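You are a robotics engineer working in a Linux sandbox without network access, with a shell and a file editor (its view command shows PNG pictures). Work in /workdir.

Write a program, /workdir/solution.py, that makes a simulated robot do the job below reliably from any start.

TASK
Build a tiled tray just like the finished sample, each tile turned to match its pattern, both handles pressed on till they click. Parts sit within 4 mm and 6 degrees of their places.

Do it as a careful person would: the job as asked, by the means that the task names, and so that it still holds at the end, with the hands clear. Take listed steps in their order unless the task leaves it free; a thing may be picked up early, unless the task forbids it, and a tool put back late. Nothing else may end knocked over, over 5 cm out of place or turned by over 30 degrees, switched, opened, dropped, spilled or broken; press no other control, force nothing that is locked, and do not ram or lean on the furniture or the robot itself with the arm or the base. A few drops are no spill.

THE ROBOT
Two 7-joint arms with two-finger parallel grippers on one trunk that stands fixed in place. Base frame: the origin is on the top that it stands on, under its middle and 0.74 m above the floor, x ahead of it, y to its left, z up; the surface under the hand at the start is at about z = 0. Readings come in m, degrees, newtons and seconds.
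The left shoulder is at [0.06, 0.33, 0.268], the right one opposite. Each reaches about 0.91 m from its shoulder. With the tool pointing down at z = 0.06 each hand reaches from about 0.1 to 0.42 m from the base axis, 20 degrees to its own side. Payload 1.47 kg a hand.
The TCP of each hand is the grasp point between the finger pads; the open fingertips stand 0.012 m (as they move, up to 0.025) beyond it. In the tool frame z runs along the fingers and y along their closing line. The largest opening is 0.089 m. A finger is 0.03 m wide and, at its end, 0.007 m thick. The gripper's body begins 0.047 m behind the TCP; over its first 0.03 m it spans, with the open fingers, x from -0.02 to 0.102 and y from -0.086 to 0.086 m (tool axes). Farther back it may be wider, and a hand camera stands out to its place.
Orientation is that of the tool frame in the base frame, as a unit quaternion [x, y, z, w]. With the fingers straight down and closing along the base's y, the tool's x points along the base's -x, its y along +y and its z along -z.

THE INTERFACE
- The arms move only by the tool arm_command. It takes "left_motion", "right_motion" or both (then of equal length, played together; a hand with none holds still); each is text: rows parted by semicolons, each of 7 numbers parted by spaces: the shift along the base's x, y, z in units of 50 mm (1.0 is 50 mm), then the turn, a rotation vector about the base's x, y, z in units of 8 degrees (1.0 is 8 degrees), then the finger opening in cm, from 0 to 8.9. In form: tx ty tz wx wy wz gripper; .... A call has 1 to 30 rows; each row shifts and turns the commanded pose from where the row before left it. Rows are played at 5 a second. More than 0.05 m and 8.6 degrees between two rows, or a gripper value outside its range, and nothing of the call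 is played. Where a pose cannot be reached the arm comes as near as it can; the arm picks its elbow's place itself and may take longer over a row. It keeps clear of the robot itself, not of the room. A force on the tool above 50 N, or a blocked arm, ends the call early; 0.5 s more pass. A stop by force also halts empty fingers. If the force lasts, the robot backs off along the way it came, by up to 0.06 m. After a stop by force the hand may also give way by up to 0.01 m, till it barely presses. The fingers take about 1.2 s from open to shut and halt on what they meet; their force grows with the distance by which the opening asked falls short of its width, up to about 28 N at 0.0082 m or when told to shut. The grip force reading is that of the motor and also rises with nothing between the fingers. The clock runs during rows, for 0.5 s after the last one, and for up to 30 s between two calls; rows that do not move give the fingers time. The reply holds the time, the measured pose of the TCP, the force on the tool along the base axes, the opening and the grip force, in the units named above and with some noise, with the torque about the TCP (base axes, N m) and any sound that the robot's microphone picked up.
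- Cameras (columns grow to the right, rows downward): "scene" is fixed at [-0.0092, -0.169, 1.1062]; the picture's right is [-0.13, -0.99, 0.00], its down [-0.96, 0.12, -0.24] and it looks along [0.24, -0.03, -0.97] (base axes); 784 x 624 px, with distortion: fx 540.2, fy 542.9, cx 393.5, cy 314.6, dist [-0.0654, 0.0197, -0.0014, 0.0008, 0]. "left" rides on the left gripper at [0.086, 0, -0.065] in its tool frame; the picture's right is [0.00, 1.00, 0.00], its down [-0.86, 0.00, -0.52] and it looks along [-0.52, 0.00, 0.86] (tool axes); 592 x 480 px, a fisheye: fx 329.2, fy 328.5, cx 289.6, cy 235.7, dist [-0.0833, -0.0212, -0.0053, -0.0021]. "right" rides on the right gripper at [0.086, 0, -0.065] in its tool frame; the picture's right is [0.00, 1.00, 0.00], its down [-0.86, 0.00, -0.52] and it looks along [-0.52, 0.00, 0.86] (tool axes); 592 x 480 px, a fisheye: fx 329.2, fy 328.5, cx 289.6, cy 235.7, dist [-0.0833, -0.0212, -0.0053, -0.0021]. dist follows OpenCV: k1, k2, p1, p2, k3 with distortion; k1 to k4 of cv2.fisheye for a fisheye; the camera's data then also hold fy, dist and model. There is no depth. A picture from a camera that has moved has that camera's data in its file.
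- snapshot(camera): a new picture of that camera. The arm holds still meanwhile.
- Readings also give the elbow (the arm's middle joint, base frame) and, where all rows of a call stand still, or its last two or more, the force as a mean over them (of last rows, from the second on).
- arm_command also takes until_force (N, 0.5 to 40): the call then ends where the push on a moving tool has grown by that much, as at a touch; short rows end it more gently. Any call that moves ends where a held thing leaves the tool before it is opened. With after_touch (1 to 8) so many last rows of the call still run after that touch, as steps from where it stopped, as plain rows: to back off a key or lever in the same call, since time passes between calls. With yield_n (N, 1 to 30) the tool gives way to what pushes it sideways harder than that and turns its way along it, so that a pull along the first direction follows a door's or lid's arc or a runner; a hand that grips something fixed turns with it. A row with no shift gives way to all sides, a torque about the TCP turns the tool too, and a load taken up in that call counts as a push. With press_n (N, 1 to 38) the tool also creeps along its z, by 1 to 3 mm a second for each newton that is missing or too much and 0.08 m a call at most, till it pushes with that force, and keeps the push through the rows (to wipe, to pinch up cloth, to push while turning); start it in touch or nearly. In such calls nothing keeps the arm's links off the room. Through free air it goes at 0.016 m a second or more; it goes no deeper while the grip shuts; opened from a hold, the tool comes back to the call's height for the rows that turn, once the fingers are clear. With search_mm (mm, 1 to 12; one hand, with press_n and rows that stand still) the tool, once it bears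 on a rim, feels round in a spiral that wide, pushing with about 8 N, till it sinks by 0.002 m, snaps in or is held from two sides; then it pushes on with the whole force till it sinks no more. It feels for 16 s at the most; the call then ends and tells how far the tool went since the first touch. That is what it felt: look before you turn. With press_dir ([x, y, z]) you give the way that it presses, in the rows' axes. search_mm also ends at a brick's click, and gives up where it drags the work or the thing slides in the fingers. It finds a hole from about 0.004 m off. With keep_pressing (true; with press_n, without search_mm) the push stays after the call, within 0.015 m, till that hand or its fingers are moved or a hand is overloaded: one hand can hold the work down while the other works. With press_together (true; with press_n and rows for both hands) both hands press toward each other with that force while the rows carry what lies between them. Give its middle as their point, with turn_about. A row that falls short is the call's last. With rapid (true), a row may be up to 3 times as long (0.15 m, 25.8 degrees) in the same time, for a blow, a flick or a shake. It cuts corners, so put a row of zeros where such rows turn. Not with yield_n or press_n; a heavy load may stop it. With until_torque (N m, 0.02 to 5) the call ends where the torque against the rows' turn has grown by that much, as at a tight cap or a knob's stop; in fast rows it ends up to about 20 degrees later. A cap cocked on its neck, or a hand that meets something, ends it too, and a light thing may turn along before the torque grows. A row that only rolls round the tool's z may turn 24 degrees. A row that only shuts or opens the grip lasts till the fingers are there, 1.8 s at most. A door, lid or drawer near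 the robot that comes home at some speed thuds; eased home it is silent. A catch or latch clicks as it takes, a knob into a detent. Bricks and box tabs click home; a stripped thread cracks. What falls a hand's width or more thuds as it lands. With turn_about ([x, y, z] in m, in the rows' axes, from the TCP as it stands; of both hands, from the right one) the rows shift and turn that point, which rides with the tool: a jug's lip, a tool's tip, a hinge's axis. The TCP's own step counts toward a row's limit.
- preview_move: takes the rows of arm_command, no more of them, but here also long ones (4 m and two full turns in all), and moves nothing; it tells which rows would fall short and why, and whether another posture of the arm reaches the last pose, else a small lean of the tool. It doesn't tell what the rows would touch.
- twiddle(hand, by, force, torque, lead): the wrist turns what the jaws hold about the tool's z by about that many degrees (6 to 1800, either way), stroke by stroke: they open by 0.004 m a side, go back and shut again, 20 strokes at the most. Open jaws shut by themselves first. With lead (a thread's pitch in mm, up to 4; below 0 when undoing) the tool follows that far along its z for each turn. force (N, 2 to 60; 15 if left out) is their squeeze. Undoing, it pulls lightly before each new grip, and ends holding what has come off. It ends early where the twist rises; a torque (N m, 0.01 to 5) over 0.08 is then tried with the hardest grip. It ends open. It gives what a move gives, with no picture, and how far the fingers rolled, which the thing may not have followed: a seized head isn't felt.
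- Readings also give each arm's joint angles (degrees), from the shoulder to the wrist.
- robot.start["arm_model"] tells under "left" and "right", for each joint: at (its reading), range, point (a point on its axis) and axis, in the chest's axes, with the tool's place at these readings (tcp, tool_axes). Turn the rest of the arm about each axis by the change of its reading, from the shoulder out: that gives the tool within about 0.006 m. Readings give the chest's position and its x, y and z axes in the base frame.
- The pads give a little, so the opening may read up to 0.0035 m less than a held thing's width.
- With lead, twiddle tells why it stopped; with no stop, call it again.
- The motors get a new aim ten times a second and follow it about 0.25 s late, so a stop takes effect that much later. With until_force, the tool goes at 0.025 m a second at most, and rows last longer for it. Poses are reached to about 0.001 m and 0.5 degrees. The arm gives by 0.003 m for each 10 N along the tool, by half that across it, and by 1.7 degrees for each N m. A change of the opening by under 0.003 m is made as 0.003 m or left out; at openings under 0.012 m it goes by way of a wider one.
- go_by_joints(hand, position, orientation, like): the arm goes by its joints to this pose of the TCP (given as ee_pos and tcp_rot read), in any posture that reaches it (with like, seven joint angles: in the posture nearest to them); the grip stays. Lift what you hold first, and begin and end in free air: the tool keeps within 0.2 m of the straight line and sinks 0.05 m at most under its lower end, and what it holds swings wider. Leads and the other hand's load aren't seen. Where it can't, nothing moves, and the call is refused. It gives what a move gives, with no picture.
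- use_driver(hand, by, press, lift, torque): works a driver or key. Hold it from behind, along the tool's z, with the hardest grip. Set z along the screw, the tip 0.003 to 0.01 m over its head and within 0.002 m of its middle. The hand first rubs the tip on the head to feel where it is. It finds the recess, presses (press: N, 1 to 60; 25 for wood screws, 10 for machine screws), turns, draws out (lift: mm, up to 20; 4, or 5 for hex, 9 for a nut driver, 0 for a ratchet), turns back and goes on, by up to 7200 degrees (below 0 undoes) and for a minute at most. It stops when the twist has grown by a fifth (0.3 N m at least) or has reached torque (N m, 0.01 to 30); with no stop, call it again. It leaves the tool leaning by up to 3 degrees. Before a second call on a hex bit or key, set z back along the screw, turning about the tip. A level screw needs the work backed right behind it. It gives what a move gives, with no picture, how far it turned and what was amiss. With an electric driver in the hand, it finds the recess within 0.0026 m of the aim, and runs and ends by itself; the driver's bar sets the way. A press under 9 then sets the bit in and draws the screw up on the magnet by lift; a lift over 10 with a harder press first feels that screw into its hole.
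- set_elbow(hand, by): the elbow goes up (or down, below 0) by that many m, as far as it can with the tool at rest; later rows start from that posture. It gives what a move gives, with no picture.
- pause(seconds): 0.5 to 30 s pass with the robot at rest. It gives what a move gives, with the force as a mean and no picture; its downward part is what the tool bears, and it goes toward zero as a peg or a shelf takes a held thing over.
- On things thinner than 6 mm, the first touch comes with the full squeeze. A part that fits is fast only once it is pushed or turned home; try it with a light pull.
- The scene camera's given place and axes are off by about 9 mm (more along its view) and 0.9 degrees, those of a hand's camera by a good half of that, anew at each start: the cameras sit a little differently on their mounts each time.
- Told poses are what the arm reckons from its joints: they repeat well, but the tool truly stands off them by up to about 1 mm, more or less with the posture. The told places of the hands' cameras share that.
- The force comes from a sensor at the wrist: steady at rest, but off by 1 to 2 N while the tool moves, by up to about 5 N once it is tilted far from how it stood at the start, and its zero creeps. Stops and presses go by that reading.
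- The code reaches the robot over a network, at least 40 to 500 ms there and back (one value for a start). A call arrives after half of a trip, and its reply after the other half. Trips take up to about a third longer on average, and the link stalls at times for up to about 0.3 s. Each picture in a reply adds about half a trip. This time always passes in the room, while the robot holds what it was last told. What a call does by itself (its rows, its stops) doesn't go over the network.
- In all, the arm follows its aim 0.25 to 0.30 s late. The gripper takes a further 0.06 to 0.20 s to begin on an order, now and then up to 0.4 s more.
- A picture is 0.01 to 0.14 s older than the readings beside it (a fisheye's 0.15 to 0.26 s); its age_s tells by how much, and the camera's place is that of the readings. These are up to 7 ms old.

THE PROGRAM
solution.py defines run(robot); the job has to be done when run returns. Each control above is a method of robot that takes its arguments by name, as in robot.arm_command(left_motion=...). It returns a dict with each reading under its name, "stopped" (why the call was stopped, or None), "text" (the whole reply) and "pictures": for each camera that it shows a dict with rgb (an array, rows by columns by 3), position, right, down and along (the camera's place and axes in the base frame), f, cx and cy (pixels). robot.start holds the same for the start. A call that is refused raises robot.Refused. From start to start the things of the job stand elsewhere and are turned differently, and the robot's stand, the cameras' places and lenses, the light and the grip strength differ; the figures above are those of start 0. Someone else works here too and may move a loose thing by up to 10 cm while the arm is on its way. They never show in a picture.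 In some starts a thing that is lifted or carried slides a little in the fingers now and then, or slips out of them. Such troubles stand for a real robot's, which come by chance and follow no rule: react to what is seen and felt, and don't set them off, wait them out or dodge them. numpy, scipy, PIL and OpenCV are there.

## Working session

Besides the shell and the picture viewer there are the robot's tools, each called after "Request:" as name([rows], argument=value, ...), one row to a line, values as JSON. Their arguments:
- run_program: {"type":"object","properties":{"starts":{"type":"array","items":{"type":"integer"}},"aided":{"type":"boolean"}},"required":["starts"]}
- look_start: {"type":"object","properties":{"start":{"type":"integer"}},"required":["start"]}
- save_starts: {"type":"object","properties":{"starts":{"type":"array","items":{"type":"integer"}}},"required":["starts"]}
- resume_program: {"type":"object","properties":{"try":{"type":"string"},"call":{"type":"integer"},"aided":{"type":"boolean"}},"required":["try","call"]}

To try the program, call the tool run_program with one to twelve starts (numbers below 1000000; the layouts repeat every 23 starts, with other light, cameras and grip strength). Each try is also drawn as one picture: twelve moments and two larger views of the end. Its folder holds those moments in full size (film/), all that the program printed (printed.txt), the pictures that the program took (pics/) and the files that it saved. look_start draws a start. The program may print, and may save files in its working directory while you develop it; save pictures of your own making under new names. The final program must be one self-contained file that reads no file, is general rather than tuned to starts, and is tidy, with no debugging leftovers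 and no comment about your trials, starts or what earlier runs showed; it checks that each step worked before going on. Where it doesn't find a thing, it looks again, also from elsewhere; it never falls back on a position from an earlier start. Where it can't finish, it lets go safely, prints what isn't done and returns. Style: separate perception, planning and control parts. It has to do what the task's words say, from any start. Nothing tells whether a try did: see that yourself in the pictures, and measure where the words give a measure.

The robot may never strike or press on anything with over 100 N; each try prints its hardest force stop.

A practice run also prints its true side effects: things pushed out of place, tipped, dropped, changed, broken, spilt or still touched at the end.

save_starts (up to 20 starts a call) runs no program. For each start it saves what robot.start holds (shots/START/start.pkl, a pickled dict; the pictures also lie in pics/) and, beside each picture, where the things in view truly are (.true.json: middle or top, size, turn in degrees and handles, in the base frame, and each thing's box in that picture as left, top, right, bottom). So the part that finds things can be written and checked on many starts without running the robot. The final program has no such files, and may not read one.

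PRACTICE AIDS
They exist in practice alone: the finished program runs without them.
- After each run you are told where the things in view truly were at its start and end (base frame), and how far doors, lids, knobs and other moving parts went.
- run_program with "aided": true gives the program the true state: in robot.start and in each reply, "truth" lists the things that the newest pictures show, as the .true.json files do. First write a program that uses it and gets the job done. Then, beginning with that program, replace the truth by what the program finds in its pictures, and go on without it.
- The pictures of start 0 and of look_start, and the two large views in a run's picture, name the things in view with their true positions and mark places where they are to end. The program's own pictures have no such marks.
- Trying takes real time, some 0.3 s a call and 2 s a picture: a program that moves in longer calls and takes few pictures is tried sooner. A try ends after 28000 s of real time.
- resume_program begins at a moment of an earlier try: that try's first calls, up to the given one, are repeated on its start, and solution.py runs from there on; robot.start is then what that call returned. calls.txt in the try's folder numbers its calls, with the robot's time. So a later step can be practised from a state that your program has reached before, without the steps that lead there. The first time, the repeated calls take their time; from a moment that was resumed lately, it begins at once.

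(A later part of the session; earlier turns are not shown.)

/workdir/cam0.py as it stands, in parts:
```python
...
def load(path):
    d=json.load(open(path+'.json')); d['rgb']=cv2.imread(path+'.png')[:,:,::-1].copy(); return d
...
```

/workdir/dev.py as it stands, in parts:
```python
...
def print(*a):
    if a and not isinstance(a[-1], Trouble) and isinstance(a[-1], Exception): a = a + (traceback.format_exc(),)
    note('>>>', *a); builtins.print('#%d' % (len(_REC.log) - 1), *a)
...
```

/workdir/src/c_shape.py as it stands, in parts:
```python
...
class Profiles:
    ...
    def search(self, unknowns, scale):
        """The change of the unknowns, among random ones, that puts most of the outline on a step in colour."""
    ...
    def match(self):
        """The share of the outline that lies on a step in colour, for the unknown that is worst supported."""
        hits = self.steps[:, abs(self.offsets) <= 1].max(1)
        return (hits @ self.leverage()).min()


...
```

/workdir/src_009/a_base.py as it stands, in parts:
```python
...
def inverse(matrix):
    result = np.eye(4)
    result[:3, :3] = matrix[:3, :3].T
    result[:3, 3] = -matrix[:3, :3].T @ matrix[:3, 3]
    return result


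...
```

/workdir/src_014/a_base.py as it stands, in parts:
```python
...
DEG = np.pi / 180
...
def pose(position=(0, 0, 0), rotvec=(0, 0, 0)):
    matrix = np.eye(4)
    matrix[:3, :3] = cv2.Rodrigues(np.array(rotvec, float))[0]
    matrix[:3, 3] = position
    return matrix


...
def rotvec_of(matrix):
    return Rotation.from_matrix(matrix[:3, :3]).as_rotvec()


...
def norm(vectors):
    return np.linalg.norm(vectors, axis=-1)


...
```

View /workdir/view/a.jpg

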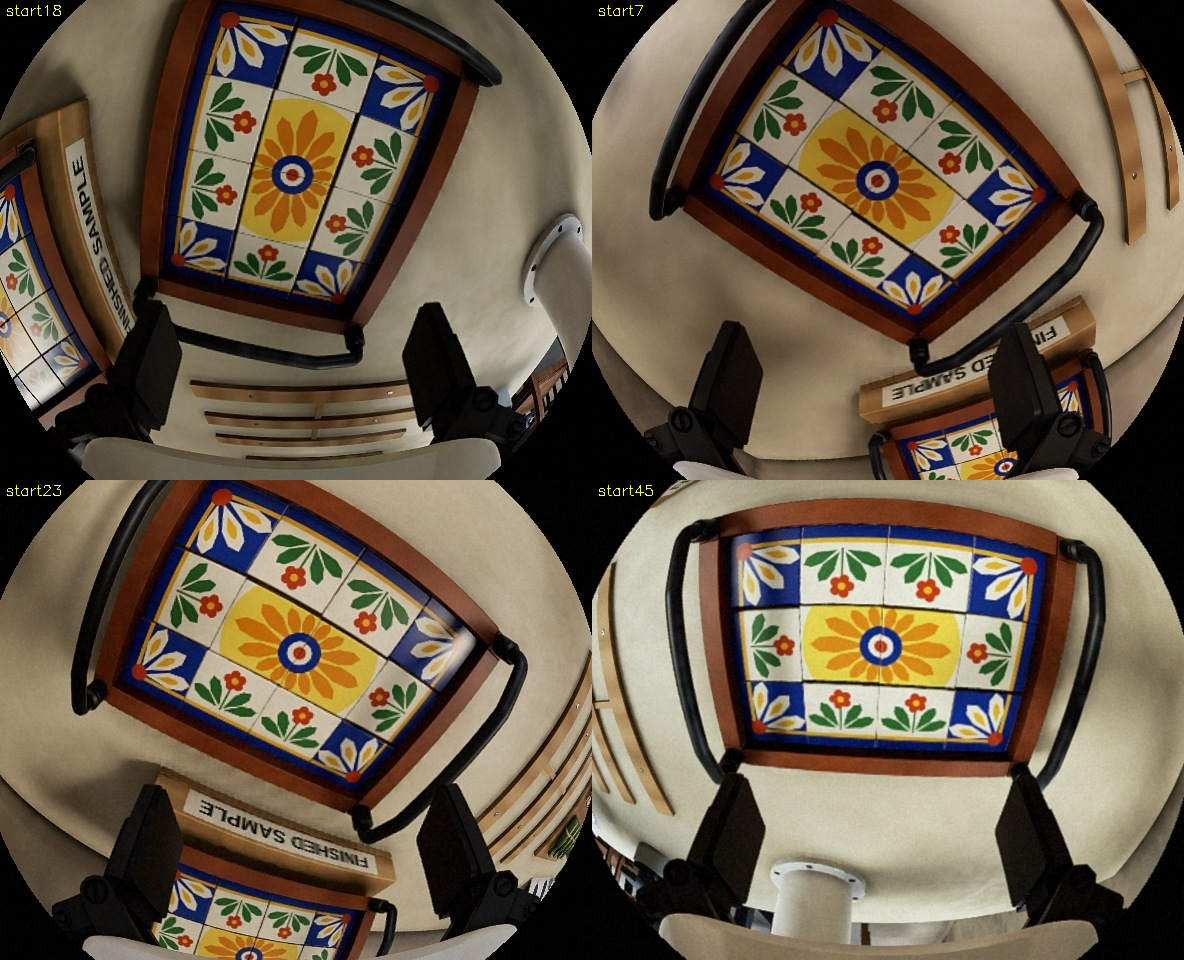

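```bash
cd /workdir; awk '/#347 /,/#403 /' runs/016_start18/trace.txt | sed 's/ q\[[^]]*\]//; s/{.until_force.: /u/' | cut -c1-120 | grep -v "feel <find" | tail -72
```

```text
   #355 t581 arm r p[ 398.8 -302.1   83.6] F[0.0, -0.3, -0.9] w16.0/26   
   #356 t582 arm r p[ 396.5 -301.1   74.7] F[-0.2, -0.7, -0.6] w16.0/26   
   #357 t587 arm r p[ 395.  -301.7   67.3] F[-0.1, -0.7, -0.4] w16.0/26 u2} stopped in row 19 (right hand): TOUCH 
       heights <touch_pins [ 3.25 -1.13]
   #358 t588 arm r p[ 396.6 -300.9   74.3] F[-0.1, -0.5, -0.9] w16.0/25   
   #359 t589 arm r p[ 396.2 -307.3   73.9] F[0.0, -0.2, -0.9] w16.0/25   
   #360 t591 arm r p[ 396.  -307.2   70.8] F[-0.6, -0.3, -0.4] w16.0/25 u2} stopped in row 7 (right hand): TOUCH 
       heights <find_pin [-0.81 11.14]
   #361 t592 arm r p[ 396.  -307.4   74.9] F[0.0, -0.7, -0.7] w16.0/26   
   #362 t594 arm r p[ 395.3 -307.    70.2] F[-0.6, -0.3, -0.1] w16.0/25 u2} stopped in row 8 (right hand): TOUCH 
       heights <find_pin [-1.43 10.56]
   #363 t595 arm r p[ 395.4 -307.9   74.5] F[-0.1, -0.3, -0.9] w16.0/26   
   #364 t598 arm r p[ 395.7 -307.7   70.8] F[-0.2, 0.2, -0.1] w16.0/25 u2} stopped in row 8 (right hand): TOUCH 
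       heights <find_pin [-0.67 10.99]
   #365 t599 arm r p[ 396.5 -306.9   74.3] F[-0.2, -0.6, -0.8] w16.0/26   
   #366 t601 arm r p[ 396.5 -307.    70.8] F[-0.8, -0.5, 0.2] w16.0/26 u2} stopped in row 7 (right hand): TOUCH 
       heights <find_pin [-0.64 10.97]
   #367 t602 arm r p[ 394.7 -307.    74. ] F[-0.2, -0.5, -0.7] w16.0/26   
   #368 t605 arm r p[ 394.6 -306.8   65.2] F[-0.2, -0.4, -0.7] w16.0/26 u2}  
       heights <find_pin [-6.43  5.56]
   #369 t606 arm r p[ 394.7 -306.8   65.1] F[0.0, -0.4, -0.6] w16.0/26   
   #370 t609 arm r p[ 393.8 -306.6   61.6] F[0.1, -0.1, -0.4] w16.0/25 u2} stopped in row 12 (right hand): TOUCH 
       heights <find_pin [-5.5  -2.68]
   #371 t610 arm r p[ 394.1 -306.9   64.7] F[0.3, 0.9, -0.4] w16.0/26   
   #372 t612 arm r p[ 393.6 -306.8   63.6] F[0.0, 0.7, -1.4] w16.0/26 u2} stopped in row 7 (right hand): TOUCH 
       heights <find_pin [-4.57  0.4 ]
   #373 t613 arm r p[ 394.2 -308.    64.8] F[-1.1, 1.6, -0.1] w16.0/26   
   #374 t614 arm r p[ 394.1 -307.9   64.3] F[-0.1, -0.2, -0.5] w16.0/25 u2} stopped in row 3 (right hand): TOUCH 
       heights <find_pin [-4.05  1.29]
   #375 t616 arm r p[ 394.6 -306.9   65.1] F[-1.3, 0.5, 0.1] w16.0/26   
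   #376 t618 arm r p[ 393.9 -306.3   63.5] F[-0.5, -0.5, -0.5] w16.0/26 u2} stopped in row 8 (right hand): TOUCH 
       heights <find_pin [-2.93 -1.45]
   #377 t619 arm r p[ 394.1 -307.5   64.9] F[-1.1, -0.2, -1.3] w16.0/26   
   #378 t620 arm r p[ 394.  -307.1   64.6] F[-0.2, -0.5, -0.3] w16.0/26 u2} stopped in row 4 (right hand): TOUCH 
       heights <find_pin [-2.02 -0.15]
   #379 t621 arm r p[ 394.  -307.2   64.5] F[-2.5, 2.2, 0.8] w16.0/25   
   #380 t623 arm r p[ 393.9 -307.    64.6] F[-0.3, -0.1, 0.5] w16.0/25 u2} stopped in row 4 (right hand): TOUCH 
       heights <find_pin [-1.18 -0.99]
   #381 t624 arm r p[ 393.9 -306.5   64.1] F[-2.5, -1.0, -0.5] w16.0/26   
   #382 t626 arm r p[ 393.6 -306.5   64.5] F[-0.2, -0.6, -0.8] w16.0/26 u2} stopped in row 6 (right hand): TOUCH 
       heights <find_pin [ 0.4  -2.75]
   #383 t627 arm r p[ 393.7 -307.8   64.2] F[-1.1, 2.2, -0.2] w16.0/26   
   #384 t628 arm r p[ 393.6 -307.6   64.7] F[-0.2, -0.3, -0.5] w16.0/26 u2} stopped in row 4 (right hand): TOUCH 
       heights <find_pin [ 1.13 -3.08]
   #385 t629 arm r p[ 393.6 -307.4   64.7] F[-0.4, -0.4, -0.6] w16.0/26 u2.5} stopped in row 2 (right hand): TOUCH 
       feel <slip_on_pins [ 1.39 -0.39 20.01] [-0.16 -1.54 -0.16]
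   #386 t631 arm r p[ 391.8 -306.7   62.1] F[-0.8, 1.7, 0.3] w16.0/26   
   #387 t632 arm r p[ 392.1 -307.2   59.9] F[-0.6, 0.0, -0.5] w16.0/26 u2.5} stopped in row 3 (right hand): TOUCH 
       feel <slip_on_pins [-0.21 -0.58 15.21] [-0.79 -4.58 -0.06]
   #388 t633 arm r p[ 391.8 -306.9   61.5] F[-0.7, 0.1, -1.2] w16.0/26   
   #389 t635 arm r p[ 391.5 -306.5   57.9] F[-0.2, -0.4, -0.9] w16.0/26 u2.5} stopped in row 5 (right hand): TOUCH 
       feel <slip_on_pins [-0.6  -0.22 13.21] [-1.33 -5.08 -0.06]
   #390 t636 arm r p[ 391.8 -307.4   58.9] F[-1.2, 1.6, -2.2] w16.0/25   
   #391 t637 arm r p[ 392.1 -307.4   58. ] F[-0.2, 0.9, -1.3] w16.0/26 u2.5} stopped in row 3 (right hand): TOUCH 
       feel <slip_on_pins [-0.11 -0.22 13.31] [-1.34 -5.2  -0.28]
   #392 t638 arm r p[ 392.6 -307.2   59.3] F[-1.9, 0.9, -1.8] w16.0/25   
   #393 t640 arm r p[ 392.7 -307.2   57.8] F[-0.8, -0.1, -0.7] w16.0/26 u2.5} stopped in row 4 (right hand): TOUCH 
       feel <slip_on_pins [-0.17 -0.99 13.11] [-1.33 -5.08 -0.06]
   #394 t641 arm r p[ 392.2 -306.8   60.1] F[1.5, -0.5, -1.0] w16.0/25   
   #395 t642 arm r p[ 392.  -307.1   59. ] F[0.6, -0.3, -1.3] w16.0/26 u2.5} stopped in row 3 (right hand): TOUCH 
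       feel <slip_on_pins [ 0.48 -0.56 14.31] [-1.34 -5.2  -0.06]
   #396 t643 arm r p[ 392.4 -307.6   60.6] F[-1.5, 2.0, -0.8] w16.0/27   
   #397 t644 arm r p[ 392.6 -307.4   58.3] F[-0.9, -0.5, -1.1] w16.0/26 u2.5} stopped in row 4 (right hand): TOUCH 
       feel <slip_on_pins [-0.31 -0.11 13.61] [-1.28 -4.74 -0.17]
   #398 t645 arm r p[ 392.5 -306.4   60.4] F[-0.3, -0.7, -1.1] w16.0/26   
   #399 t647 arm r p[ 392.9 -306.6   58.3] F[-0.7, -0.6, -0.2] w16.0/26 u2.5} stopped in row 4 (right hand): TOUCH 
       feel <slip_on_pins [ 0.57 -0.96 13.61] [-1.28 -4.74 -0.17]
   #400 t648 arm r p[ 392.  -308.    60.7] F[0.6, 3.1, -0.8] w16.0/26   
   #401 t649 arm r p[ 392.  -307.7   57.7] F[0.4, 0.7, -1.0] w16.0/26 u2.5} stopped in row 4 (right hand): TOUCH 
       feel <slip_on_pins [ 0.41 -0.31 13.01] [-1.08 -5.   -0.17]
   #402 t651 arm r p[ 392.3 -307.6   60. ] F[-1.7, 0.3, -2.0] w16.0/26   
   #403 t652 arm r p[ 392.5 -307.5   59.6] F[-1.4, -0.4, -0.4] w16.0/25 u2.5} stopped in row 2 (right hand): TOUCH 
```

```bash
cd /workdir; cat > t54.py <<'E'
import pickle,sys,re
for run in sys.argv[1:]:
    log=pickle.load(open(f'runs/{run}/log.pkl','rb')); last=None
    for i,(n,kw,r) in enumerate(log):
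        if isinstance(r,str): continue
        h=[(k,v) for k,v in r.items() if k.startswith('hardest')]
        if h and h!=last: print(run,i,n,h,(r['stopped'] or '')[:100]); last=h
E
python t54.py 016_start{18,7,23,45,14,17,32,42}
```

```text
(no output)
```

```bash
cd /workdir; python - <<'E'
import pickle
log=pickle.load(open('runs/016_start18/log.pkl','rb'))
for i in (372,):
    print(log[i][1]); print(log[i][2]['text']); print(log[i][2].keys())
log=pickle.load(open('runs/016_start17/log.pkl','rb'))
import re
for i,(n,kw,r) in enumerate(log):
    if isinstance(r,str): continue
    if r.get('stopped') and 'changed by as much' not in r['stopped']: print(i,n,r['stopped'][:200])
E
```

```text
{'right_motion': '-0.00223 0.00063 -0.00688 -0.00805 -0.02821 0.00002 0.60000;-0.00223 0.00063 -0.00688 -0.00805 -0.02821 0.00002 0.60000;-0.00223 0.00063 -0.00688 -0.00805 -0.02821 0.00002 0.60000;-0.00223 0.00063 -0.00688 -0.00805 -0.02821 0.00002 0.60000;-0.00223 0.00063 -0.00688 -0.00805 -0.02821 0.00002 0.60000;-0.00223 0.00063 -0.00688 -0.00805 -0.02821 0.00002 0.60000;-0.00223 0.00063 -0.00688 -0.00805 -0.02821 0.00002 0.60000;-0.00223 0.00063 -0.00688 -0.00805 -0.02821 0.00002 0.60000;-0.00223 0.00063 -0.00688 -0.00805 -0.02821 0.00002 0.60000;-0.00223 0.00063 -0.00688 -0.00805 -0.02821 0.00002 0.60000;-0.00223 0.00063 -0.00688 -0.00805 -0.02821 0.00002 0.60000;-0.00223 0.00063 -0.00688 -0.00805 -0.02821 0.00002 0.60000;-0.00223 0.00063 -0.00688 -0.00805 -0.02821 0.00002 0.60000', 'until_force': 2}
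t: 612.2
left_ee_pos: [0.1623, 0.6119, 0.2996]
left_tcp_rot: [0.174, 0.985, 0.0, 0.002]
left_contact_force: [0.2, 0.4, 0.0]
left_torque: [-0.03, 0.05, -0.01]
left_gripper_width: 0.0889
left_gripper_force: 0.1
left_joint angles: [-68.0, -35.5, -1.7, 136.7, -0.7, 78.7, 90.7]
left_elbow: [0.0109, 0.2131, 0.537]
right_ee_pos: [0.3936, -0.3068, 0.0636]
right_tcp_rot: [0.99, -0.139, -0.014, -0.002]
right_contact_force: [0.0, 0.7, -1.4]
right_torque: [0.14, 0.03, 0.11]
right_gripper_width: 0.016
right_gripper_force: 25.9
right_joint angles: [1.1, -6.1, 2.8, 154.9, 1.5, 32.8, 18.5]
right_elbow: [0.081, -0.3271, 0.565]
right joints allow a turn about the tool's z of: [160.0, -200.0]
chest position: [-0.0, 0.0002, 0.2681]
chest axes: [[1.0, 0.0, 0.0], [0.0, 1.0, 0.0], [0.0, 0.0, 1.0]]
stopped in row 7 (right hand): the force on the tool changed by as much as was asked; the commanded pose now lies on the row's line, as far along as the tool got
dict_keys(['stopped', 'text', 't', 'left_ee_pos', 'left_tcp_rot', 'left_contact_force', 'left_torque', 'left_gripper_width', 'left_gripper_force', 'left_joint angles', 'left_elbow', 'right_ee_pos', 'right_tcp_rot', 'right_contact_force', 'right_torque', 'right_gripper_width', 'right_gripper_force', 'right_joint angles', 'right_elbow', "right joints allow a turn about the tool's z of", 'chest position', 'chest axes', 'stopped in row 7 (right hand)', 'pictures'])
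138 go_by_joints stopped (right hand): the held thing left the tool; the commanded pose is now the measured one
178 go_by_joints stopped (right hand): the held thing left the tool; the commanded pose is now the measured one
318 go_by_joints stopped (right hand): the held thing left the tool; the commanded pose is now the measured one
386 arm_command stopped in row 4 (right hand): the held thing left the tool; the commanded pose is now the measured one
479 arm_command stopped in row 2 (right hand): the held thing left the tool; the commanded pose is now the measured one
581 arm_command stopped in row 9 (right hand): the held thing left the tool; the commanded pose is now the measured one
635 arm_command stopped in row 4 (right hand): the held thing left the tool; the commanded pose is now the measured one
689 go_by_joints stopped (right hand): the held thing left the tool; the commanded pose is now the measured one
935 go_by_joints stopped (right hand): the held thing left the tool; the commanded pose is now the measured one
1095 arm_command stopped in row 9 (right hand): the force on the tool passed its limit at 88 N (the readings are from after the stop); the commanded pose is now the measured one
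1228 arm_command stopped in row 1 (right hand): the held thing left the tool; the commanded pose is now the measured one
```

```bash
cd /workdir; cat > t54.py <<'E'
exec(open('/workdir/ld.py').read())
def tool(r): return pose(r['right_ee_pos'],Rotation.from_quat(r['right_tcp_rot']).as_rotvec())
def rows(kw): return np.array([[float(x) for x in r.split()] for r in kw['right_motion'].split(';')])
n=0
for run in sys.argv[1:]:
    log=pickle.load(open(f'runs/{run}/log.pkl','rb'))
    for i in range(2,len(log)-1):
        a,b,c=log[i-1:i+2]
        if not all(x[0]=='arm_command' and 'right_motion' in x[1] and not isinstance(x[2],str) for x in (a,b,c)): continue
        if a[2]['stopped'] or c[2]['stopped'] or not b[2]['stopped'] or 'row\'s line' not in b[2]['stopped']: continue
        R=rows(b[1]); w=R[0,3:6]*8*DEG; d=R[0,:3]*.05
        if norm(w)<.1*DEG: continue
        k=int(re.search(r'row (\d+)',b[2]['stopped']).group(1)); C=rows(c[1]).sum(0)
        A,B,Cc=tool(a[2]),tool(b[2]),tool(c[2])
        S=pose(rotvec=-C[3:6]*8*DEG)@Cc; S[:3,3]=Cc[:3,3]-C[:3]*.05
        f=lambda T:((T-A)[:3,3]@d/(d@d), rotvec_of(T@inverse(A))@w/(w@w))
        print(run[4:],i,'row %d/%d step %.2fmm %.2fdeg'%(k,len(R),norm(d)*1000,norm(w)/DEG),'measured pos %.1f rot %.1f'%f(B),' cmd pos %.1f rot %.1f'%f(S)); n+=1
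E
python t54.py 016_start18 016_start14 | head -50
```

```text
start18 52 row 14/26 step 0.38mm 0.24deg measured pos 10.1 rot 12.3  cmd pos 10.2 rot 14.3
start18 105 row 12/26 step 0.32mm 0.24deg measured pos 6.1 rot 11.0  cmd pos 7.7 rot 11.9
start18 357 row 19/30 step 0.37mm 0.24deg measured pos 20.2 rot 16.9  cmd pos 19.9 rot 19.4
start18 370 row 12/13 step 0.36mm 0.23deg measured pos 9.9 rot 11.3  cmd pos 9.7 rot 10.6
start18 372 row 7/13 step 0.36mm 0.23deg measured pos 3.3 rot 5.9  cmd pos 2.6 rot 7.0
start18 374 row 3/13 step 0.36mm 0.23deg measured pos 1.4 rot 1.5  cmd pos 0.1 rot 1.7
start18 376 row 8/13 step 0.36mm 0.23deg measured pos 4.9 rot 6.1  cmd pos 3.7 rot 6.4
start18 378 row 4/13 step 0.36mm 0.23deg measured pos 1.0 rot 2.7  cmd pos 2.0 rot 2.1
start18 380 row 4/13 step 0.36mm 0.23deg measured pos -0.1 rot 3.0  cmd pos 1.5 rot 5.2
start18 382 row 6/13 step 0.36mm 0.23deg measured pos -0.8 rot 3.4  cmd pos 0.3 rot 4.1
start18 447 row 20/30 step 0.37mm 0.24deg measured pos 18.6 rot 16.8  cmd pos 17.8 rot 20.0
start18 460 row 10/13 step 0.36mm 0.23deg measured pos 6.6 rot 8.1  cmd pos 7.5 rot 9.8
start18 509 row 20/30 step 0.37mm 0.24deg measured pos 20.7 rot 17.8  cmd pos 21.7 rot 19.8
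start18 522 row 9/13 step 0.37mm 0.23deg measured pos 4.3 rot 6.2  cmd pos 5.5 rot 8.6
start18 524 row 5/13 step 0.37mm 0.23deg measured pos 0.8 rot 2.0  cmd pos 1.2 rot 3.5
start18 526 row 5/13 step 0.37mm 0.23deg measured pos 0.6 rot 2.6  cmd pos 3.0 rot 3.7
start18 570 row 21/30 step 0.42mm 0.24deg measured pos 20.8 rot 18.6  cmd pos 22.0 rot 19.5
start18 589 row 7/13 step 0.42mm 0.23deg measured pos 3.2 rot 4.8  cmd pos 3.9 rot 6.8
start18 640 row 22/30 step 0.43mm 0.24deg measured pos 18.8 rot 18.9  cmd pos 17.9 rot 20.7
start14 50 row 14/26 step 0.38mm 0.24deg measured pos 14.4 rot 11.9  cmd pos 14.7 rot 14.6
start14 122 row 15/26 step 0.38mm 0.24deg measured pos 13.5 rot 12.1  cmd pos 13.5 rot 15.6
start14 382 row 22/30 step 0.36mm 0.24deg measured pos 16.6 rot 19.2  cmd pos 16.2 rot 21.0
start14 448 row 18/30 step 0.37mm 0.24deg measured pos 18.4 rot 16.3  cmd pos 17.6 rot 16.3
start14 467 row 9/13 step 0.36mm 0.23deg measured pos 5.4 rot 8.8  cmd pos 6.7 rot 8.2
start14 469 row 4/13 step 0.36mm 0.23deg measured pos 1.8 rot 3.4  cmd pos 3.2 rot 4.1
start14 471 row 4/13 step 0.36mm 0.23deg measured pos -0.1 rot 2.5  cmd pos 1.3 rot 3.3
start14 473 row 5/13 step 0.36mm 0.23deg measured pos 0.2 rot 2.9  cmd pos 1.0 rot 4.5
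start14 475 row 5/13 step 0.36mm 0.23deg measured pos 0.0 rot 0.5  cmd pos 1.9 rot 0.9
start14 477 row 2/13 step 0.36mm 0.23deg measured pos -0.9 rot 1.4  cmd pos 0.1 rot 2.1
start14 479 row 3/13 step 0.36mm 0.23deg measured pos 0.7 rot 2.9  cmd pos 0.2 rot 4.7
start14 481 row 4/13 step 0.36mm 0.23deg measured pos 2.3 rot -0.5  cmd pos 3.7 rot 0.7
start14 483 row 5/13 step 0.36mm 0.23deg measured pos -0.2 rot 3.9  cmd pos 0.2 rot 4.7
start14 900 row 21/30 step 0.37mm 0.24deg measured pos 18.5 rot 17.3  cmd pos 17.1 rot 20.2
start14 968 row 18/30 step 0.43mm 0.24deg measured pos 14.5 rot 17.3  cmd pos 15.7 rot 18.3
```

```bash
cd /workdir; awk '/#1085 /,/#1097 /' runs/016_start17/trace.txt | sed 's/ q\[[^]]*\]//; s/{.until_force.: /u/' | cut -c1-190 
```

```text
   #1085 t2279 arm r p[ 242.5 -435.4  254. ] F[1.3, -0.8, -1.8] w62.1/0   
   #1086 t2283 go_ r p[ 314.8 -308.8   92.4] F[1.4, -0.3, -1.6] w62.1/0 offlike 0  
   #1087 snap 267
       fit_loose <pick m0.98 corner tile [ 315.87 -311.52   18.44] y-177.60 t0.1 moved [ 1.72 -1.07 -3.53]
   #1088 t2285 arm r p[ 316.1 -311.    56.1] F[1.7, -0.3, -1.7] w62.1/0   
   #1089 t2287 arm r p[ 316.9 -311.3   33.8] F[1.3, -0.5, -1.7] w62.1/0 u3}  
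       feel <<genexpr> [ 1.01  0.24 -0.46] [ 0.06 -0.16 -0.11]
   #1090 t2289 arm r p[ 316.8 -311.3   34. ] F[1.6, -0.2, -1.4] w50.0/25   
   #1091 t2290 arm r p[ 316.1 -311.5   88.9] F[1.5, -0.5, -2.1] w50.0/25   
   #1092 snap 268
       fit_part <measure_held m0.91 moved [ 0.17 -0.12  0.72] [-0.18 -0.77 -0.12]
       fit_part <measure_held m0.91 moved [ 0.41 -0.14  0.48] [-0.05 -0.56 -0.05]
SET_DOWN 
   #1093 t2294 go_ r p[  60.3 -700.1   79.9] F[1.5, -0.6, -2.5] w50.0/24 offlike 1  
   #1094 t2296 arm r p[  61.2 -700.2   49.8] F[1.1, 0.0, -2.2] w50.0/25   
   #1095 t2298 arm r p[  60.6 -701.9   32.9] F[0.6, 0.4, 3.1] w39.9/4 u5} stopped in row 9 (right hand): the force on the tool passed its limit at 88 N (the readings are from after the stop)
>>> Setback: a corner tile is not in the right hand
RECOVER 
   #1096 t2300 arm r p[  61.1 -702.8   33.6] F[1.4, -0.3, -1.7] w44.0/0   
   #1097 t2302 arm r p[  61.3 -701.1   87.1] F[1.3, -0.2, -1.9] w44.0/0   
```

```bash
cd /workdir; cat > t55.py <<'E'
import sys,re,numpy as np,collections
np.set_printoptions(precision=1,suppress=True,linewidth=170)
for run in sys.argv[1:]:
    L=open(f'runs/{run}/trace.txt').read().split('\n'); d=collections.defaultdict(list); kind=side=None
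    for i,l in enumerate(L):
        if l.startswith('PICK'): side=l.split()[1][0]; kind=l.split()[2] if 'tile' not in l else 'tile'
        if l.startswith('PASS_ON'): kind='passed'
        if '<measure_held' in l and '<measure_held' in L[i-1]:
            d[kind+side].append([float(x) for x in re.findall(r'\[(.*?)\]',l)[0].split()]+[float(re.findall(r'\[(.*?)\]',l)[1].split()[1])])
    print(run,re.findall(r'calibrate True (\[.*?\] \[.*?\])','\n'.join(L)))
    for k,v in d.items(): v=np.array(v); print('   ',k,len(v),'x',v[:,0] if 'tile' not in k else (np.median(v[:,0]).round(2),v[:,0].std().round(2)),'z',np.median(v[:,2]).round(1),'pitch',v[:,3] if 'tile' not in k else np.median(v[:,3]).round(1))
E
python t55.py 016_start{18,7,23,45,14,17,32,42}
```

```text
016_start18 ['[-1.56 -1.27 -3.75] [ -0.49  -0.34 -10.63]']
    longr 3 x [-0.   0.3  0.8] z -0.1 pitch [-0.3 -0.1 -0.6]
    tiler 12 x (np.float64(0.44), np.float64(0.65)) z 0.0 pitch -0.1
    shortr 3 x [ 0.3 -0.2  0.5] z -0.0 pitch [0.  0.1 0.4]
    handler 2 x [-0.2  0.3] z -0.1 pitch [0.4 0.4]
    passedr 2 x [0.2 0.3] z -0.0 pitch [1.2 0.8]
016_start7 ['[ 1.83 -6.97  2.1 ] [ 1.61  7.68 -1.74]', '[5.07 6.14 6.73] [-11.94  -3.44  -1.69]']
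    longr 2 x [0.1 0.4] z -0.1 pitch [-0.1 -0.4]
    tilel 17 x (np.float64(0.53), np.float64(0.63)) z 0.1 pitch -0.1
    shortr 3 x [-0.5  0.  -0.1] z -0.0 pitch [-0.3  0.1 -0.1]
    handler 3 x [-0.   0.5  0. ] z -0.1 pitch [0.6 0.6 0.5]
    passedr 3 x [-1.  -0.1 -0.5] z -0.3 pitch [ 1.7 -0.1 -0.3]
016_start23 ['[-4.2   0.08  4.22] [ 3.16 -3.14 -6.21]']
    longr 3 x [ 0.1 -0.2 -0.2] z 0.2 pitch [ 0.6 -0.1  1.4]
    tiler 13 x (np.float64(0.47), np.float64(0.44)) z 0.1 pitch -0.3
    shortr 2 x [ 0.2 -0.1] z 0.1 pitch [-1.2  0.6]
    handler 5 x [-1.2 -1.3 -0.  -0.5 -0.3] z -0.1 pitch [2.8 3.2 0.4 1.4 1.1]
    passedr 1 x [3.2] z 0.2 pitch [-4.1]
016_start45 ['[1.42 1.79 1.35] [-6.21 -6.31 -8.6 ]']
    longr 2 x [-0.1 -0.3] z -0.0 pitch [ 0.1 -0.3]
    tiler 13 x (np.float64(0.39), np.float64(0.64)) z 0.3 pitch -0.3
    shortr 2 x [-0.1  0.1] z 0.1 pitch [-1.2  0.3]
    handler 3 x [-1.4  0.  -0.2] z -0.1 pitch [2.7 1.  0.6]
    passedr 1 x [-0.1] z 0.0 pitch [-2.3]
016_start14 ['[-3.69  0.57 -3.33] [-2.62  6.62 -9.69]']
    longr 3 x [ 0.4 -0.3 -0.1] z -0.0 pitch [-0.2 -0.   0.2]
    tiler 12 x (np.float64(0.17), np.float64(0.37)) z 0.2 pitch -0.3
    shortr 3 x [-1.3 -0.2 -0.5] z 0.0 pitch [-0.   0.1  0.2]
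    handler 1 x [-0.5] z -0.0 pitch [-0.1]
    passedr 1 x [2.4] z 0.0 pitch [0.6]
016_start17 ['[ 1.73  1.91 -1.61] [-9.3  -6.08 -7.83]']
    longr 2 x [ 0.2 -0.3] z 0.0 pitch [-0.1  0.1]
    tiler 34 x (np.float64(0.41), np.float64(0.7)) z 0.2 pitch -0.5
    shortr 1 x [-0.3] z 0.0 pitch [-1.5]
016_start32 ['[2.48 0.11 0.64] [-8.94 -4.61 -9.14]', '[  2.76   1.56 -12.37] [ 1.08  4.97 -0.24]']
    longr 2 x [-0.1 -0.1] z -0.1 pitch [-0.2 -0.1]
    tilel 16 x (np.float64(0.0), np.float64(0.7)) z -0.0 pitch 0.0
016_start42 ['[ 4.37  2.74 -1.87] [ 4.53 -5.24 -3.54]', '[ -0.81  -4.03 -10.28] [-0.75 -3.83 -0.8 ]']
    longr 2 x [-0.6 -0.3] z -0.1 pitch [-0.4  0.1]
    tilel 109 x (np.float64(0.0), np.float64(0.35)) z -0.0 pitch -0.0
```

```bash
cd /workdir; cat > t56.py <<'E'
exec(open('/workdir/ld.py').read())
for run in sys.argv[1:]:
    L=open(f'runs/{run}/trace.txt').read().split('\n'); log=pickle.load(open(f'runs/{run}/log.pkl','rb')); fits=pickle.load(open(f'runs/{run}/fits.pkl','rb'))[0]
    ft={c:f for n,c,f in fits if n=='fit_tray'}; out=''
    for i,l in enumerate(L):
        if l.startswith('FILL'): kind=l[5]+l.split()[2][0]
        m=re.match(r'\s+#(\d+)',l)
        if m: c=int(m.group(1))
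        if '<fit_tray' in l and c in ft and ft[c]['held'] and 'tile' not in ft[c]['held'][0][0]:
            r=log[c-1][2]; T=pose(r['right_ee_pos'],Rotation.from_quat(r['right_tcp_rot']).as_rotvec()); B=ft[c]['tray'][0][1]
            d=np.array([float(x) for x in l.split('[')[1].split(']')[0].split()]); yaw=float(l.split()[-1])*DEG
            near=T[:3,3]+T[:3,0]*.085; dd=d+np.cross(Z*yaw,near-B[:3,3])*1000
            outw=np.sign((T[:3,3]-B[:3,3])@T[:3,1])*T[:3,1]
            out+=' %s#%d(x%.1f o%.1f z%.1f y%.1f)'%(kind,c,dd@T[:3,0],dd@outw,d[2],yaw/DEG)
    print(run[4:],out)
E
python t56.py 016_start{18,7,23,45,14,17,32,42}
```

```text
start18  lr#46(x-0.9 o-0.0 z0.2 y-0.2) lr#99(x0.7 o-0.8 z-0.8 y0.1) sr#351(x0.9 o0.4 z0.8 y-0.2) sr#441(x0.7 o-0.3 z0.5 y-0.1) sr#503(x1.3 o-0.5 z0.0 y0.4) h[#564(x-0.1 o0.3 z0.6 y0.1) h[#634(x-0.4 o-0.7 z0.4 y0.1)
start7  lr#45(x1.0 o0.0 z-0.0 y0.0) lr#83(x1.1 o-1.2 z-0.3 y0.1) sr#505(x0.7 o0.2 z0.7 y0.1) sr#596(x0.2 o-0.2 z0.5 y-0.1) sr#689(x0.6 o0.2 z0.5 y0.1) h[#741(x1.4 o0.1 z0.5 y-0.1) h[#795(x0.6 o0.4 z0.5 y0.0) h[#912(x0.7 o-0.5 z0.6 y0.1)
start23  lr#46(x-0.8 o-0.5 z-0.0 y0.1) lr#73(x-1.0 o-0.1 z0.2 y-0.1) lr#115(x0.4 o0.2 z0.3 y0.1) sr#452(x0.5 o1.7 z0.9 y0.3) sr#520(x1.2 o-1.0 z0.6 y-0.1) h[#549(x1.6 o-0.7 z1.4 y0.0) h[#640(x0.1 o-0.1 z1.2 y0.2) h[#729(x1.4 o-0.9 z0.9 y0.1) h[#831(x1.2 o-2.4 z0.5 y0.1) h[#891(x0.4 o-0.0 z0.3 y0.1)
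start45  lr#47(x0.3 o-0.5 z-0.3 y0.1) lr#85(x-0.9 o0.5 z-0.1 y-0.1) sr#433(x0.8 o0.0 z0.4 y-0.1) sr#497(x0.6 o-0.9 z0.2 y-0.1) h[#526(x0.6 o0.4 z0.8 y0.1) h[#704(x0.3 o-0.5 z0.0 y0.0)
start14  lr#44(x-1.2 o0.4 z-0.7 y0.0) lr#116(x-0.9 o0.1 z-0.6 y0.2) sr#376(x-0.4 o-0.6 z0.5 y-0.1) sr#442(x0.6 o0.1 z-0.6 y0.1) sr#894(x0.7 o-0.8 z-0.1 y0.4) h[#962(x2.4 o-0.8 z0.1 y0.3)
start17  lr#69(x0.0 o-0.1 z0.2 y0.1) lr#106(x-0.7 o0.2 z-0.2 y0.1) sr#835(x0.9 o0.9 z0.9 y-0.1)
start32  lr#45(x-0.1 o-0.8 z-0.6 y0.2) lr#73(x0.1 o-0.7 z-0.6 y0.0)
start42  lr#62(x-0.2 o-0.2 z-0.4 y-0.0) lr#127(x-0.2 o0.5 z-0.8 y-0.1)
```

```bash
cd /workdir; tr() { awk "/#$2 /,/#$3 /" runs/$1/trace.txt | sed 's/ q\[[^]]*\]//; s/{.until_force.: /u/' | cut -c1-${4:-150}; }; declare -f tr > trf.sh; tr 016_start14 430 437; tr 016_start14 503 528 | grep -v "go_ \|snap"
```

```text
   #430 t668 go_ r p[ 351.6 -233.5  140.8] F[0.4, 0.3, -0.2] w88.7/0 offlike 1  
   #431 snap 86
       fit_outlines <fit_tray m0.98 moved [-0.6   0.89 -0.32] -0.35
       measure_tiles <make_room 
        [ 2.96 -0.46]  0.3 [1.33 0.94]  0.1 [0.88 0.77]  0.0 [0.16 0.03]  0.1
        [2.95 0.11] -0.3 [ 1.91 -0.09] -0.1 [ 1.15 -0.4 ] -0.1 [ 0.42 -0.29] -0.1
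        [0.92 1.17]  0.8 [0.94 0.15]  0.5 [ 0.27 -0.15]  0.5 [-0.38  0.33]  0.5
FILL short rail [-109.5    0. ] cpu 56
PICK right short rail [ 170.69 -510.07    8.26] y28.49 t0.0 cost 2.5 tilt 0 roll 0 along -1 open 28
   #432 t671 arm r p[ 351.8 -233.9  140.6] F[0.3, 0.2, -0.3] w27.5/0   
   #433 t672 go_ r p[ 170.6 -509.9   90.4] F[0.4, 0.3, -0.5] w27.5/0 offlike 1  
   #434 snap 87
       fit_loose <pick m1.00 short rail [ 170.56 -510.53    9.76] y28.34 t0.0 moved [-0.13 -0.46  1.5 ]
   #435 t674 arm r p[ 170.9 -510.1   59.5] F[0.3, 0.5, 0.1] w27.5/0   
   #436 t676 arm r p[ 170.5 -510.4   36.9] F[0.4, 0.4, -0.2] w27.5/0 u3}  
       feel <<genexpr> [-0.5  -0.11 -0.05] [ 0.11  0.03 -0.1 ]
   #437 t677 arm r p[ 170.5 -510.4   36.9] F[0.5, 0.4, 0.0] w16.0/27   
   #503 t772 arm r p[ 366.8 -328.5   55.7] F[-1.8, -0.3, -1.4] w16.0/27   
   #504 t773 arm r p[ 366.8 -328.6   55.9] F[-0.6, 0.0, -0.9] w16.0/27 u2.5} stopped in row 2 (right hand): TOUCH 
       feel <slip_on_pins [-1.01 -0.17 11.05] [ 0.44 -5.17  0.02]
>>> Setback: the short rail does not go down on its pins
RECOVER 
   #505 t774 arm r p[ 367.1 -328.3   89.5] F[0.6, 0.4, -1.1] w16.0/27   
SET_DOWN 
   #507 t778 arm r p[ 380.5 -515.4   62.2] F[0.3, 0.7, -1.0] w16.0/28   
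   #508 t781 arm r p[ 380.7 -515.2   37.4] F[0.4, 0.1, 0.3] w16.0/27 u5} stopped in row 9 (right hand): TOUCH 
       feel <set_down [0.12 0.02 1.25] [ 0.09 -0.09  0.02]
   #509 t782 arm r p[ 380.8 -515.2   37.4] F[0.4, 0.5, -0.1] w24.0/0   
   #510 t784 arm r p[ 380.5 -515.3   91.8] F[0.4, 0.2, -0.2] w24.0/0   
   #511 t785 arm r p[ 380.8 -515.4   91.9] F[0.3, -0.1, -0.3] w88.7/0   
       fit_outlines <fit_tray m0.98 moved [ 0.04 -0.26  0.6 ] 0.20
       take_stock <g missing []
          rack [ 0.  48.3  0. ] y0.00 t0.0
          tray bottom [ 360.83 -218.51    8.6 ] y93.88 t0.1
          long rail [ 276.57 -224.26   18.56] y93.90 t0.1
          long rail [ 445.16 -212.96   18.63] y93.84 t0.1
          corner tile [ 313.37 -295.25   17.87] y-175.80 t0.0
          border tile [ 309.66 -245.78   16.97] y-176.04 t0.0
          border tile [ 306.71 -194.18   17.15] y-175.98 t0.1
          corner tile [ 304.06 -144.28   17.83] y93.98 t0.0
          corner tile [ 414.4  -287.86   18.12] y-86.11 t0.0
          corner tile [ 405.   -139.74   18.05] y3.87 t0.0
          border tile [ 363.53 -292.87   16.98] y-85.45 t0.1
          flower tile [ 360.96 -243.01   17.3 ] y94.29 t0.0
          flower tile [ 357.95 -193.29   17.37] y-85.70 t0.0
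          border tile [ 354.58 -141.45   17.15] y94.87 t0.1
          short rail [ 353.19 -109.29   18.76] y-176.14 t0.1
          loose short rail [ 380.61 -514.1     9.09] y150.21 t0.0
          loose handle [ 298.17 -653.37    5.56] y-2.06 t95.0
          loose handle [ 237.67 -703.96    5.82] y146.60 t95.0
          loose border tile [ 416.72 -238.38    9.84] y3.72 t0.1
          loose border tile [ 413.62 -187.64    9.9 ] y3.55 t0.1
SHIFT_ASIDE 
>>> Setback: no hand can take a border tile
RECOVER 
```

```bash
cd /workdir; . trf.sh; tr 016_start14 985 1024 | grep -v "go_ \|snap" | grep -v "   [a-z]* tile \[" ; grep -n -A4 measure_tiles runs/016_start14/trace.txt | grep -v "#" | cut -c1-130 | tail -22
```

```text
   #985 t1682 arm r p[ 363.2 -140.8  137. ] F[-0.1, 0.4, -0.9] w16.8/0   
       fit_outlines <fit_tray m0.98 moved [-0.72  1.14 -0.03] -0.05
       fit_part <part_in m1.00 moved [-0.16 -0.4   1.64] [ 0.01 -0.03 -0.1 ]
PRESS_HANDLE 
   #987 t1684 arm r p[ 363.1 -140.5  137.1] F[0.2, 0.1, -0.8] w0.0/22   
       fit_outlines <fit_tray m0.61 moved [ 1.61 -0.41  0.26] 0.23
   #990 t1689 arm r p[ 353.4 -108.3  108. ] F[0.4, 0.1, -0.7] w0.0/23   
   #991 t1693 arm r p[ 354.9 -107.3  100. ] F[0.5, 0.6, 1.5] w0.0/22 u30} stopped in row 16 (right hand): TOUCH 
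       feel <press_handle [ 1.06  1.38 26.81] [0.18 0.01 0.18]
   #992 t1694 arm r p[ 353.4 -108.8  107.6] F[0.1, 0.3, -0.6] w0.0/22   
   #993 t1698 arm r p[ 354.4 -107.5  100. ] F[0.2, 0.2, 1.9] w0.0/22 u40} stopped in row 18 (right hand): TOUCH 
       feel <press_handle [ 0.56  1.18 26.81] [0.09 0.08 0.1 ]
   #994 t1699 arm r p[ 353.1 -108.7  107.1] F[-0.1, -0.1, -1.0] w0.0/22   
   #995 t1702 arm r p[ 354.5 -107.5   99.9] F[0.4, 0.3, 2.2] w0.0/22 u40} stopped in row 12 (right hand): TOUCH 
       feel <press_handle [ 0.66  1.18 26.71] [0.01 0.16 0.18]
   #996 t1703 arm r p[ 353.2 -108.4  106.7] F[0.1, -0.3, -0.5] w0.0/22   
   #997 t1706 arm r p[ 353.6 -108.7   99.9] F[-0.2, 0.2, 0.2] w0.0/22 u2} stopped in row 13 (right hand): TOUCH 
       feel <press_handle [-0.24 -0.02  5.71] [0.09 0.08 0.18]
   #998 t1707 arm r p[ 353.6 -108.5  128.4] F[0.3, 0.4, -0.4] w0.0/23   
>>> Setback: a handle does not click on
RECOVER 
   #999 t1708 arm r p[ 353.6 -108.4  128.2] F[0.2, 0.3, -0.7] w4.0/0   
   #1000 t1709 arm r p[ 353.3 -109.1  143.3] F[0.3, 0.0, -0.7] w4.0/0   
   #1001 t1711 arm r p[ 353.8 -108.6  142.9] F[0.5, 0.0, -0.6] w88.5/0   
       fit_outlines <fit_tray m0.98 moved [0.77 0.42 0.1 ] -0.00
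       take_stock <g missing []
          rack [ 0.  48.3  0. ] y0.00 t0.0
          tray bottom [ 362.31 -217.52    8.1 ] y94.03 t0.1
          long rail [ 278.06 -223.46   18.02] y94.05 t0.0
          long rail [ 446.62 -211.74   18.17] y93.99 t0.1
          short rail [ 354.39 -108.3    18.12] y-175.99 t0.0
          short rail [ 369.93 -326.69   18.06] y-175.93 t0.0
          handle [ 354.75 -108.71   66.49] y-175.87 t0.1
          loose handle [ 297.46 -653.8     4.96] y-2.07 t95.0
PRESS_HANDLE 
   #1018 t1741 arm r p[ 200.2 -473.9  254.1] F[0.3, 0.1, -0.6] w0.0/20   
       fit_outlines <fit_tray m0.29 moved [-0.12  0.45 -0.02] -0.19
>>> Setback: the tray is no longer where it was
   #1022 t1746 arm r p[ 361.2 -198.1  128.4] F[0.4, -0.1, -0.3] w4.0/0   
   #1023 t1747 arm r p[ 361.2 -198.2  142.8] F[0.2, -0.1, -0.8] w4.0/0   
608-        [-18.79  -1.08]  0.0 [-6.42  0.72] -0.3 [0.18 0.69] -0.2 [-0.54  0.17] -0.2
609-        [-18.96   0.13]  0.1 [-5.91 -0.05]  0.0 [ 0.05 -0.31]  0.2 [-0.84 -0.2 ] -0.0
610-        [-19.74   0.53]  0.3 [-6.22 -0.01]  0.2 [ 0.31 -0.04]  0.2 [-0.69  0.33]  0.1
611-FILL short rail [109.5   0. ] cpu 52
--
686:       measure_tiles <make_room 
687-        [-19.04  -1.04]  0.0 [-6.72  0.67] -0.2 [-0.11  0.69] -0.1 [-0.94 -0.08] -0.4
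688-        [-19.27   0.25]  0.0 [-6.32  0.01] -0.0 [-0.41 -0.3 ]  0.1 [-1.34 -0.25] -0.2
689-        [-20.06   0.64]  0.3 [-6.59  0.02]  0.2 [-0.1  -0.12]  0.1 [-0.99  0.34]  0.1
690-PUSH_ROW 
--
725:       measure_tiles <make_room 
726-        [ 2.96 -0.46]  0.3 [1.33 0.94]  0.1 [0.88 0.77]  0.0 [0.16 0.03]  0.1
727-        [2.95 0.11] -0.3 [ 1.91 -0.09] -0.1 [ 1.15 -0.4 ] -0.1 [ 0.42 -0.29] -0.1
728-        [0.92 1.17]  0.8 [0.94 0.15]  0.5 [ 0.27 -0.15]  0.5 [-0.38  0.33]  0.5
729-FILL short rail [-109.5    0. ] cpu 56
--
1815:       measure_tiles <make_room 
1816-        [ 2.17 -0.29]  0.3 [1.53 0.45]  0.2 [0.84 0.43]  0.2 [ 0.09 -0.22]  0.2
1817-        [2.54 0.14] -0.1 [ 1.73 -0.27] -0.2 [ 1.07 -0.59] -0.2 [-0.11 -0.2 ] -0.1
1818-        [1.27 0.82]  0.5 [ 0.8  -0.09]  0.5 [ 0.25 -0.45]  0.5 [-0.42  0.1 ]  0.6
1819-FILL short rail [-109.5    0. ] cpu 343
```

```bash
cd /workdir; for s in 18 7 23 45 14; do echo == $s; grep -A14 PRESS_HANDLE runs/016_start$s/trace.txt | grep -i "force': [234]0\|heard\|feel <press" | sed 's/ q\[[^]]*\]//; s/{.until_force.: /u/; s/.right joints allow[^]]*\]//; s/stopped in//' | cut -c1-200; done; grep -oh "'heard': [^}]*" runs/016*/trace.txt | sort | uniq -c
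```

```text
== 18
   #601 t1003 arm r p[ 395.8 -308.5   98.6] F[-0.4, -0.5, -0.9] w0.0/22 u30}  row 16 (right hand): TOUCH {'heard': 'snap'}
       feel <press_handle [ 0.19  0.76 25.55] [-0.18  0.03 -0.07]
   #655 t1102 arm r p[ 337.5 -519.6   99.4] F[-0.4, 0.1, 1.8] w0.0/23 u30}  row 16 (right hand): TOUCH 
       feel <press_handle [ 1.69 -0.29 26.29] [0.04 0.08 0.26]
   #657 t1107 arm r p[ 336.3 -519.3   98.2] F[-1.5, 0.8, 2.5] w0.0/22 u40}  row 18 (right hand): TOUCH {'heard': 'snap'}
       feel <press_handle [ 0.49  0.01 25.09] [0.13 0.15 0.26]
== 7
   #764 t1628 arm r p[420.5 101.1  97.8] F[-0.1, -0.3, 0.8] w0.0/22 u30}  row 19 (right hand): TOUCH {'heard': 'snap'}
       feel <press_handle [ 0.56  0.72 24.28] [ 0.1   0.06 -0.13]
   #953 t2062 arm r p[216.   19.8  97.9] F[-0.7, -1.4, 2.1] w0.0/22 u30}  row 17 (right hand): TOUCH {'heard': 'snap'}
       feel <press_handle [ 0.46  0.01 24.15] [-0.12  0.02  0.15]
== 23
   #695 t1099 arm r p[ 372.2 -324.2   98.2] F[-1.7, -1.1, 1.7] w0.0/22 u30}  row 16 (right hand): TOUCH {'heard': 'snap'}
       feel <press_handle [ 0.26  0.32 24.26] [ 0.04  0.09 -0.07]
   #916 t1498 arm r p[ 371.  -544.3   98.1] F[-0.9, 0.2, 2.0] w0.0/22 u30}  row 17 (right hand): TOUCH {'heard': 'snap'}
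       feel <press_handle [ 0.06 -0.87 24.37] [-0.03  0.   -0.18]
== 45
   #597 t1113 arm r p[ 377.1 -305.    98.4] F[-1.4, 0.6, 2.1] w0.0/22 u30}  row 16 (right hand): TOUCH {'heard': 'snap'}
       feel <press_handle [-0.09 -0.07 25.35] [ 0.07 -0.05 -0.05]
   #745 t1416 arm r p[ 366.2 -524.4   99.2] F[-0.5, 0.9, 2.3] w0.0/21 u30}  row 16 (right hand): TOUCH 
       feel <press_handle [ 0.33 -0.71 25.67] [-0.19  0.01  0.21]
   #747 t1422 arm r p[ 366.1 -524.5   98.1] F[-0.7, 0.8, 1.8] w0.0/22 u40}  row 19 (right hand): TOUCH {'heard': 'snap'}
       feel <press_handle [ 0.23 -0.81 24.57] [-0.19  0.01  0.21]
== 14
   #991 t1693 arm r p[ 354.9 -107.3  100. ] F[0.5, 0.6, 1.5] w0.0/22 u30}  row 16 (right hand): TOUCH 
       feel <press_handle [ 1.06  1.38 26.81] [0.18 0.01 0.18]
   #993 t1698 arm r p[ 354.4 -107.5  100. ] F[0.2, 0.2, 1.9] w0.0/22 u40}  row 18 (right hand): TOUCH 
       feel <press_handle [ 0.56  1.18 26.81] [0.09 0.08 0.1 ]
   #995 t1702 arm r p[ 354.5 -107.5   99.9] F[0.4, 0.3, 2.2] w0.0/22 u40}  row 12 (right hand): TOUCH 
       feel <press_handle [ 0.66  1.18 26.71] [0.01 0.16 0.18]
      8 'heard': 'snap'
      1 'heard': 'thud'
```

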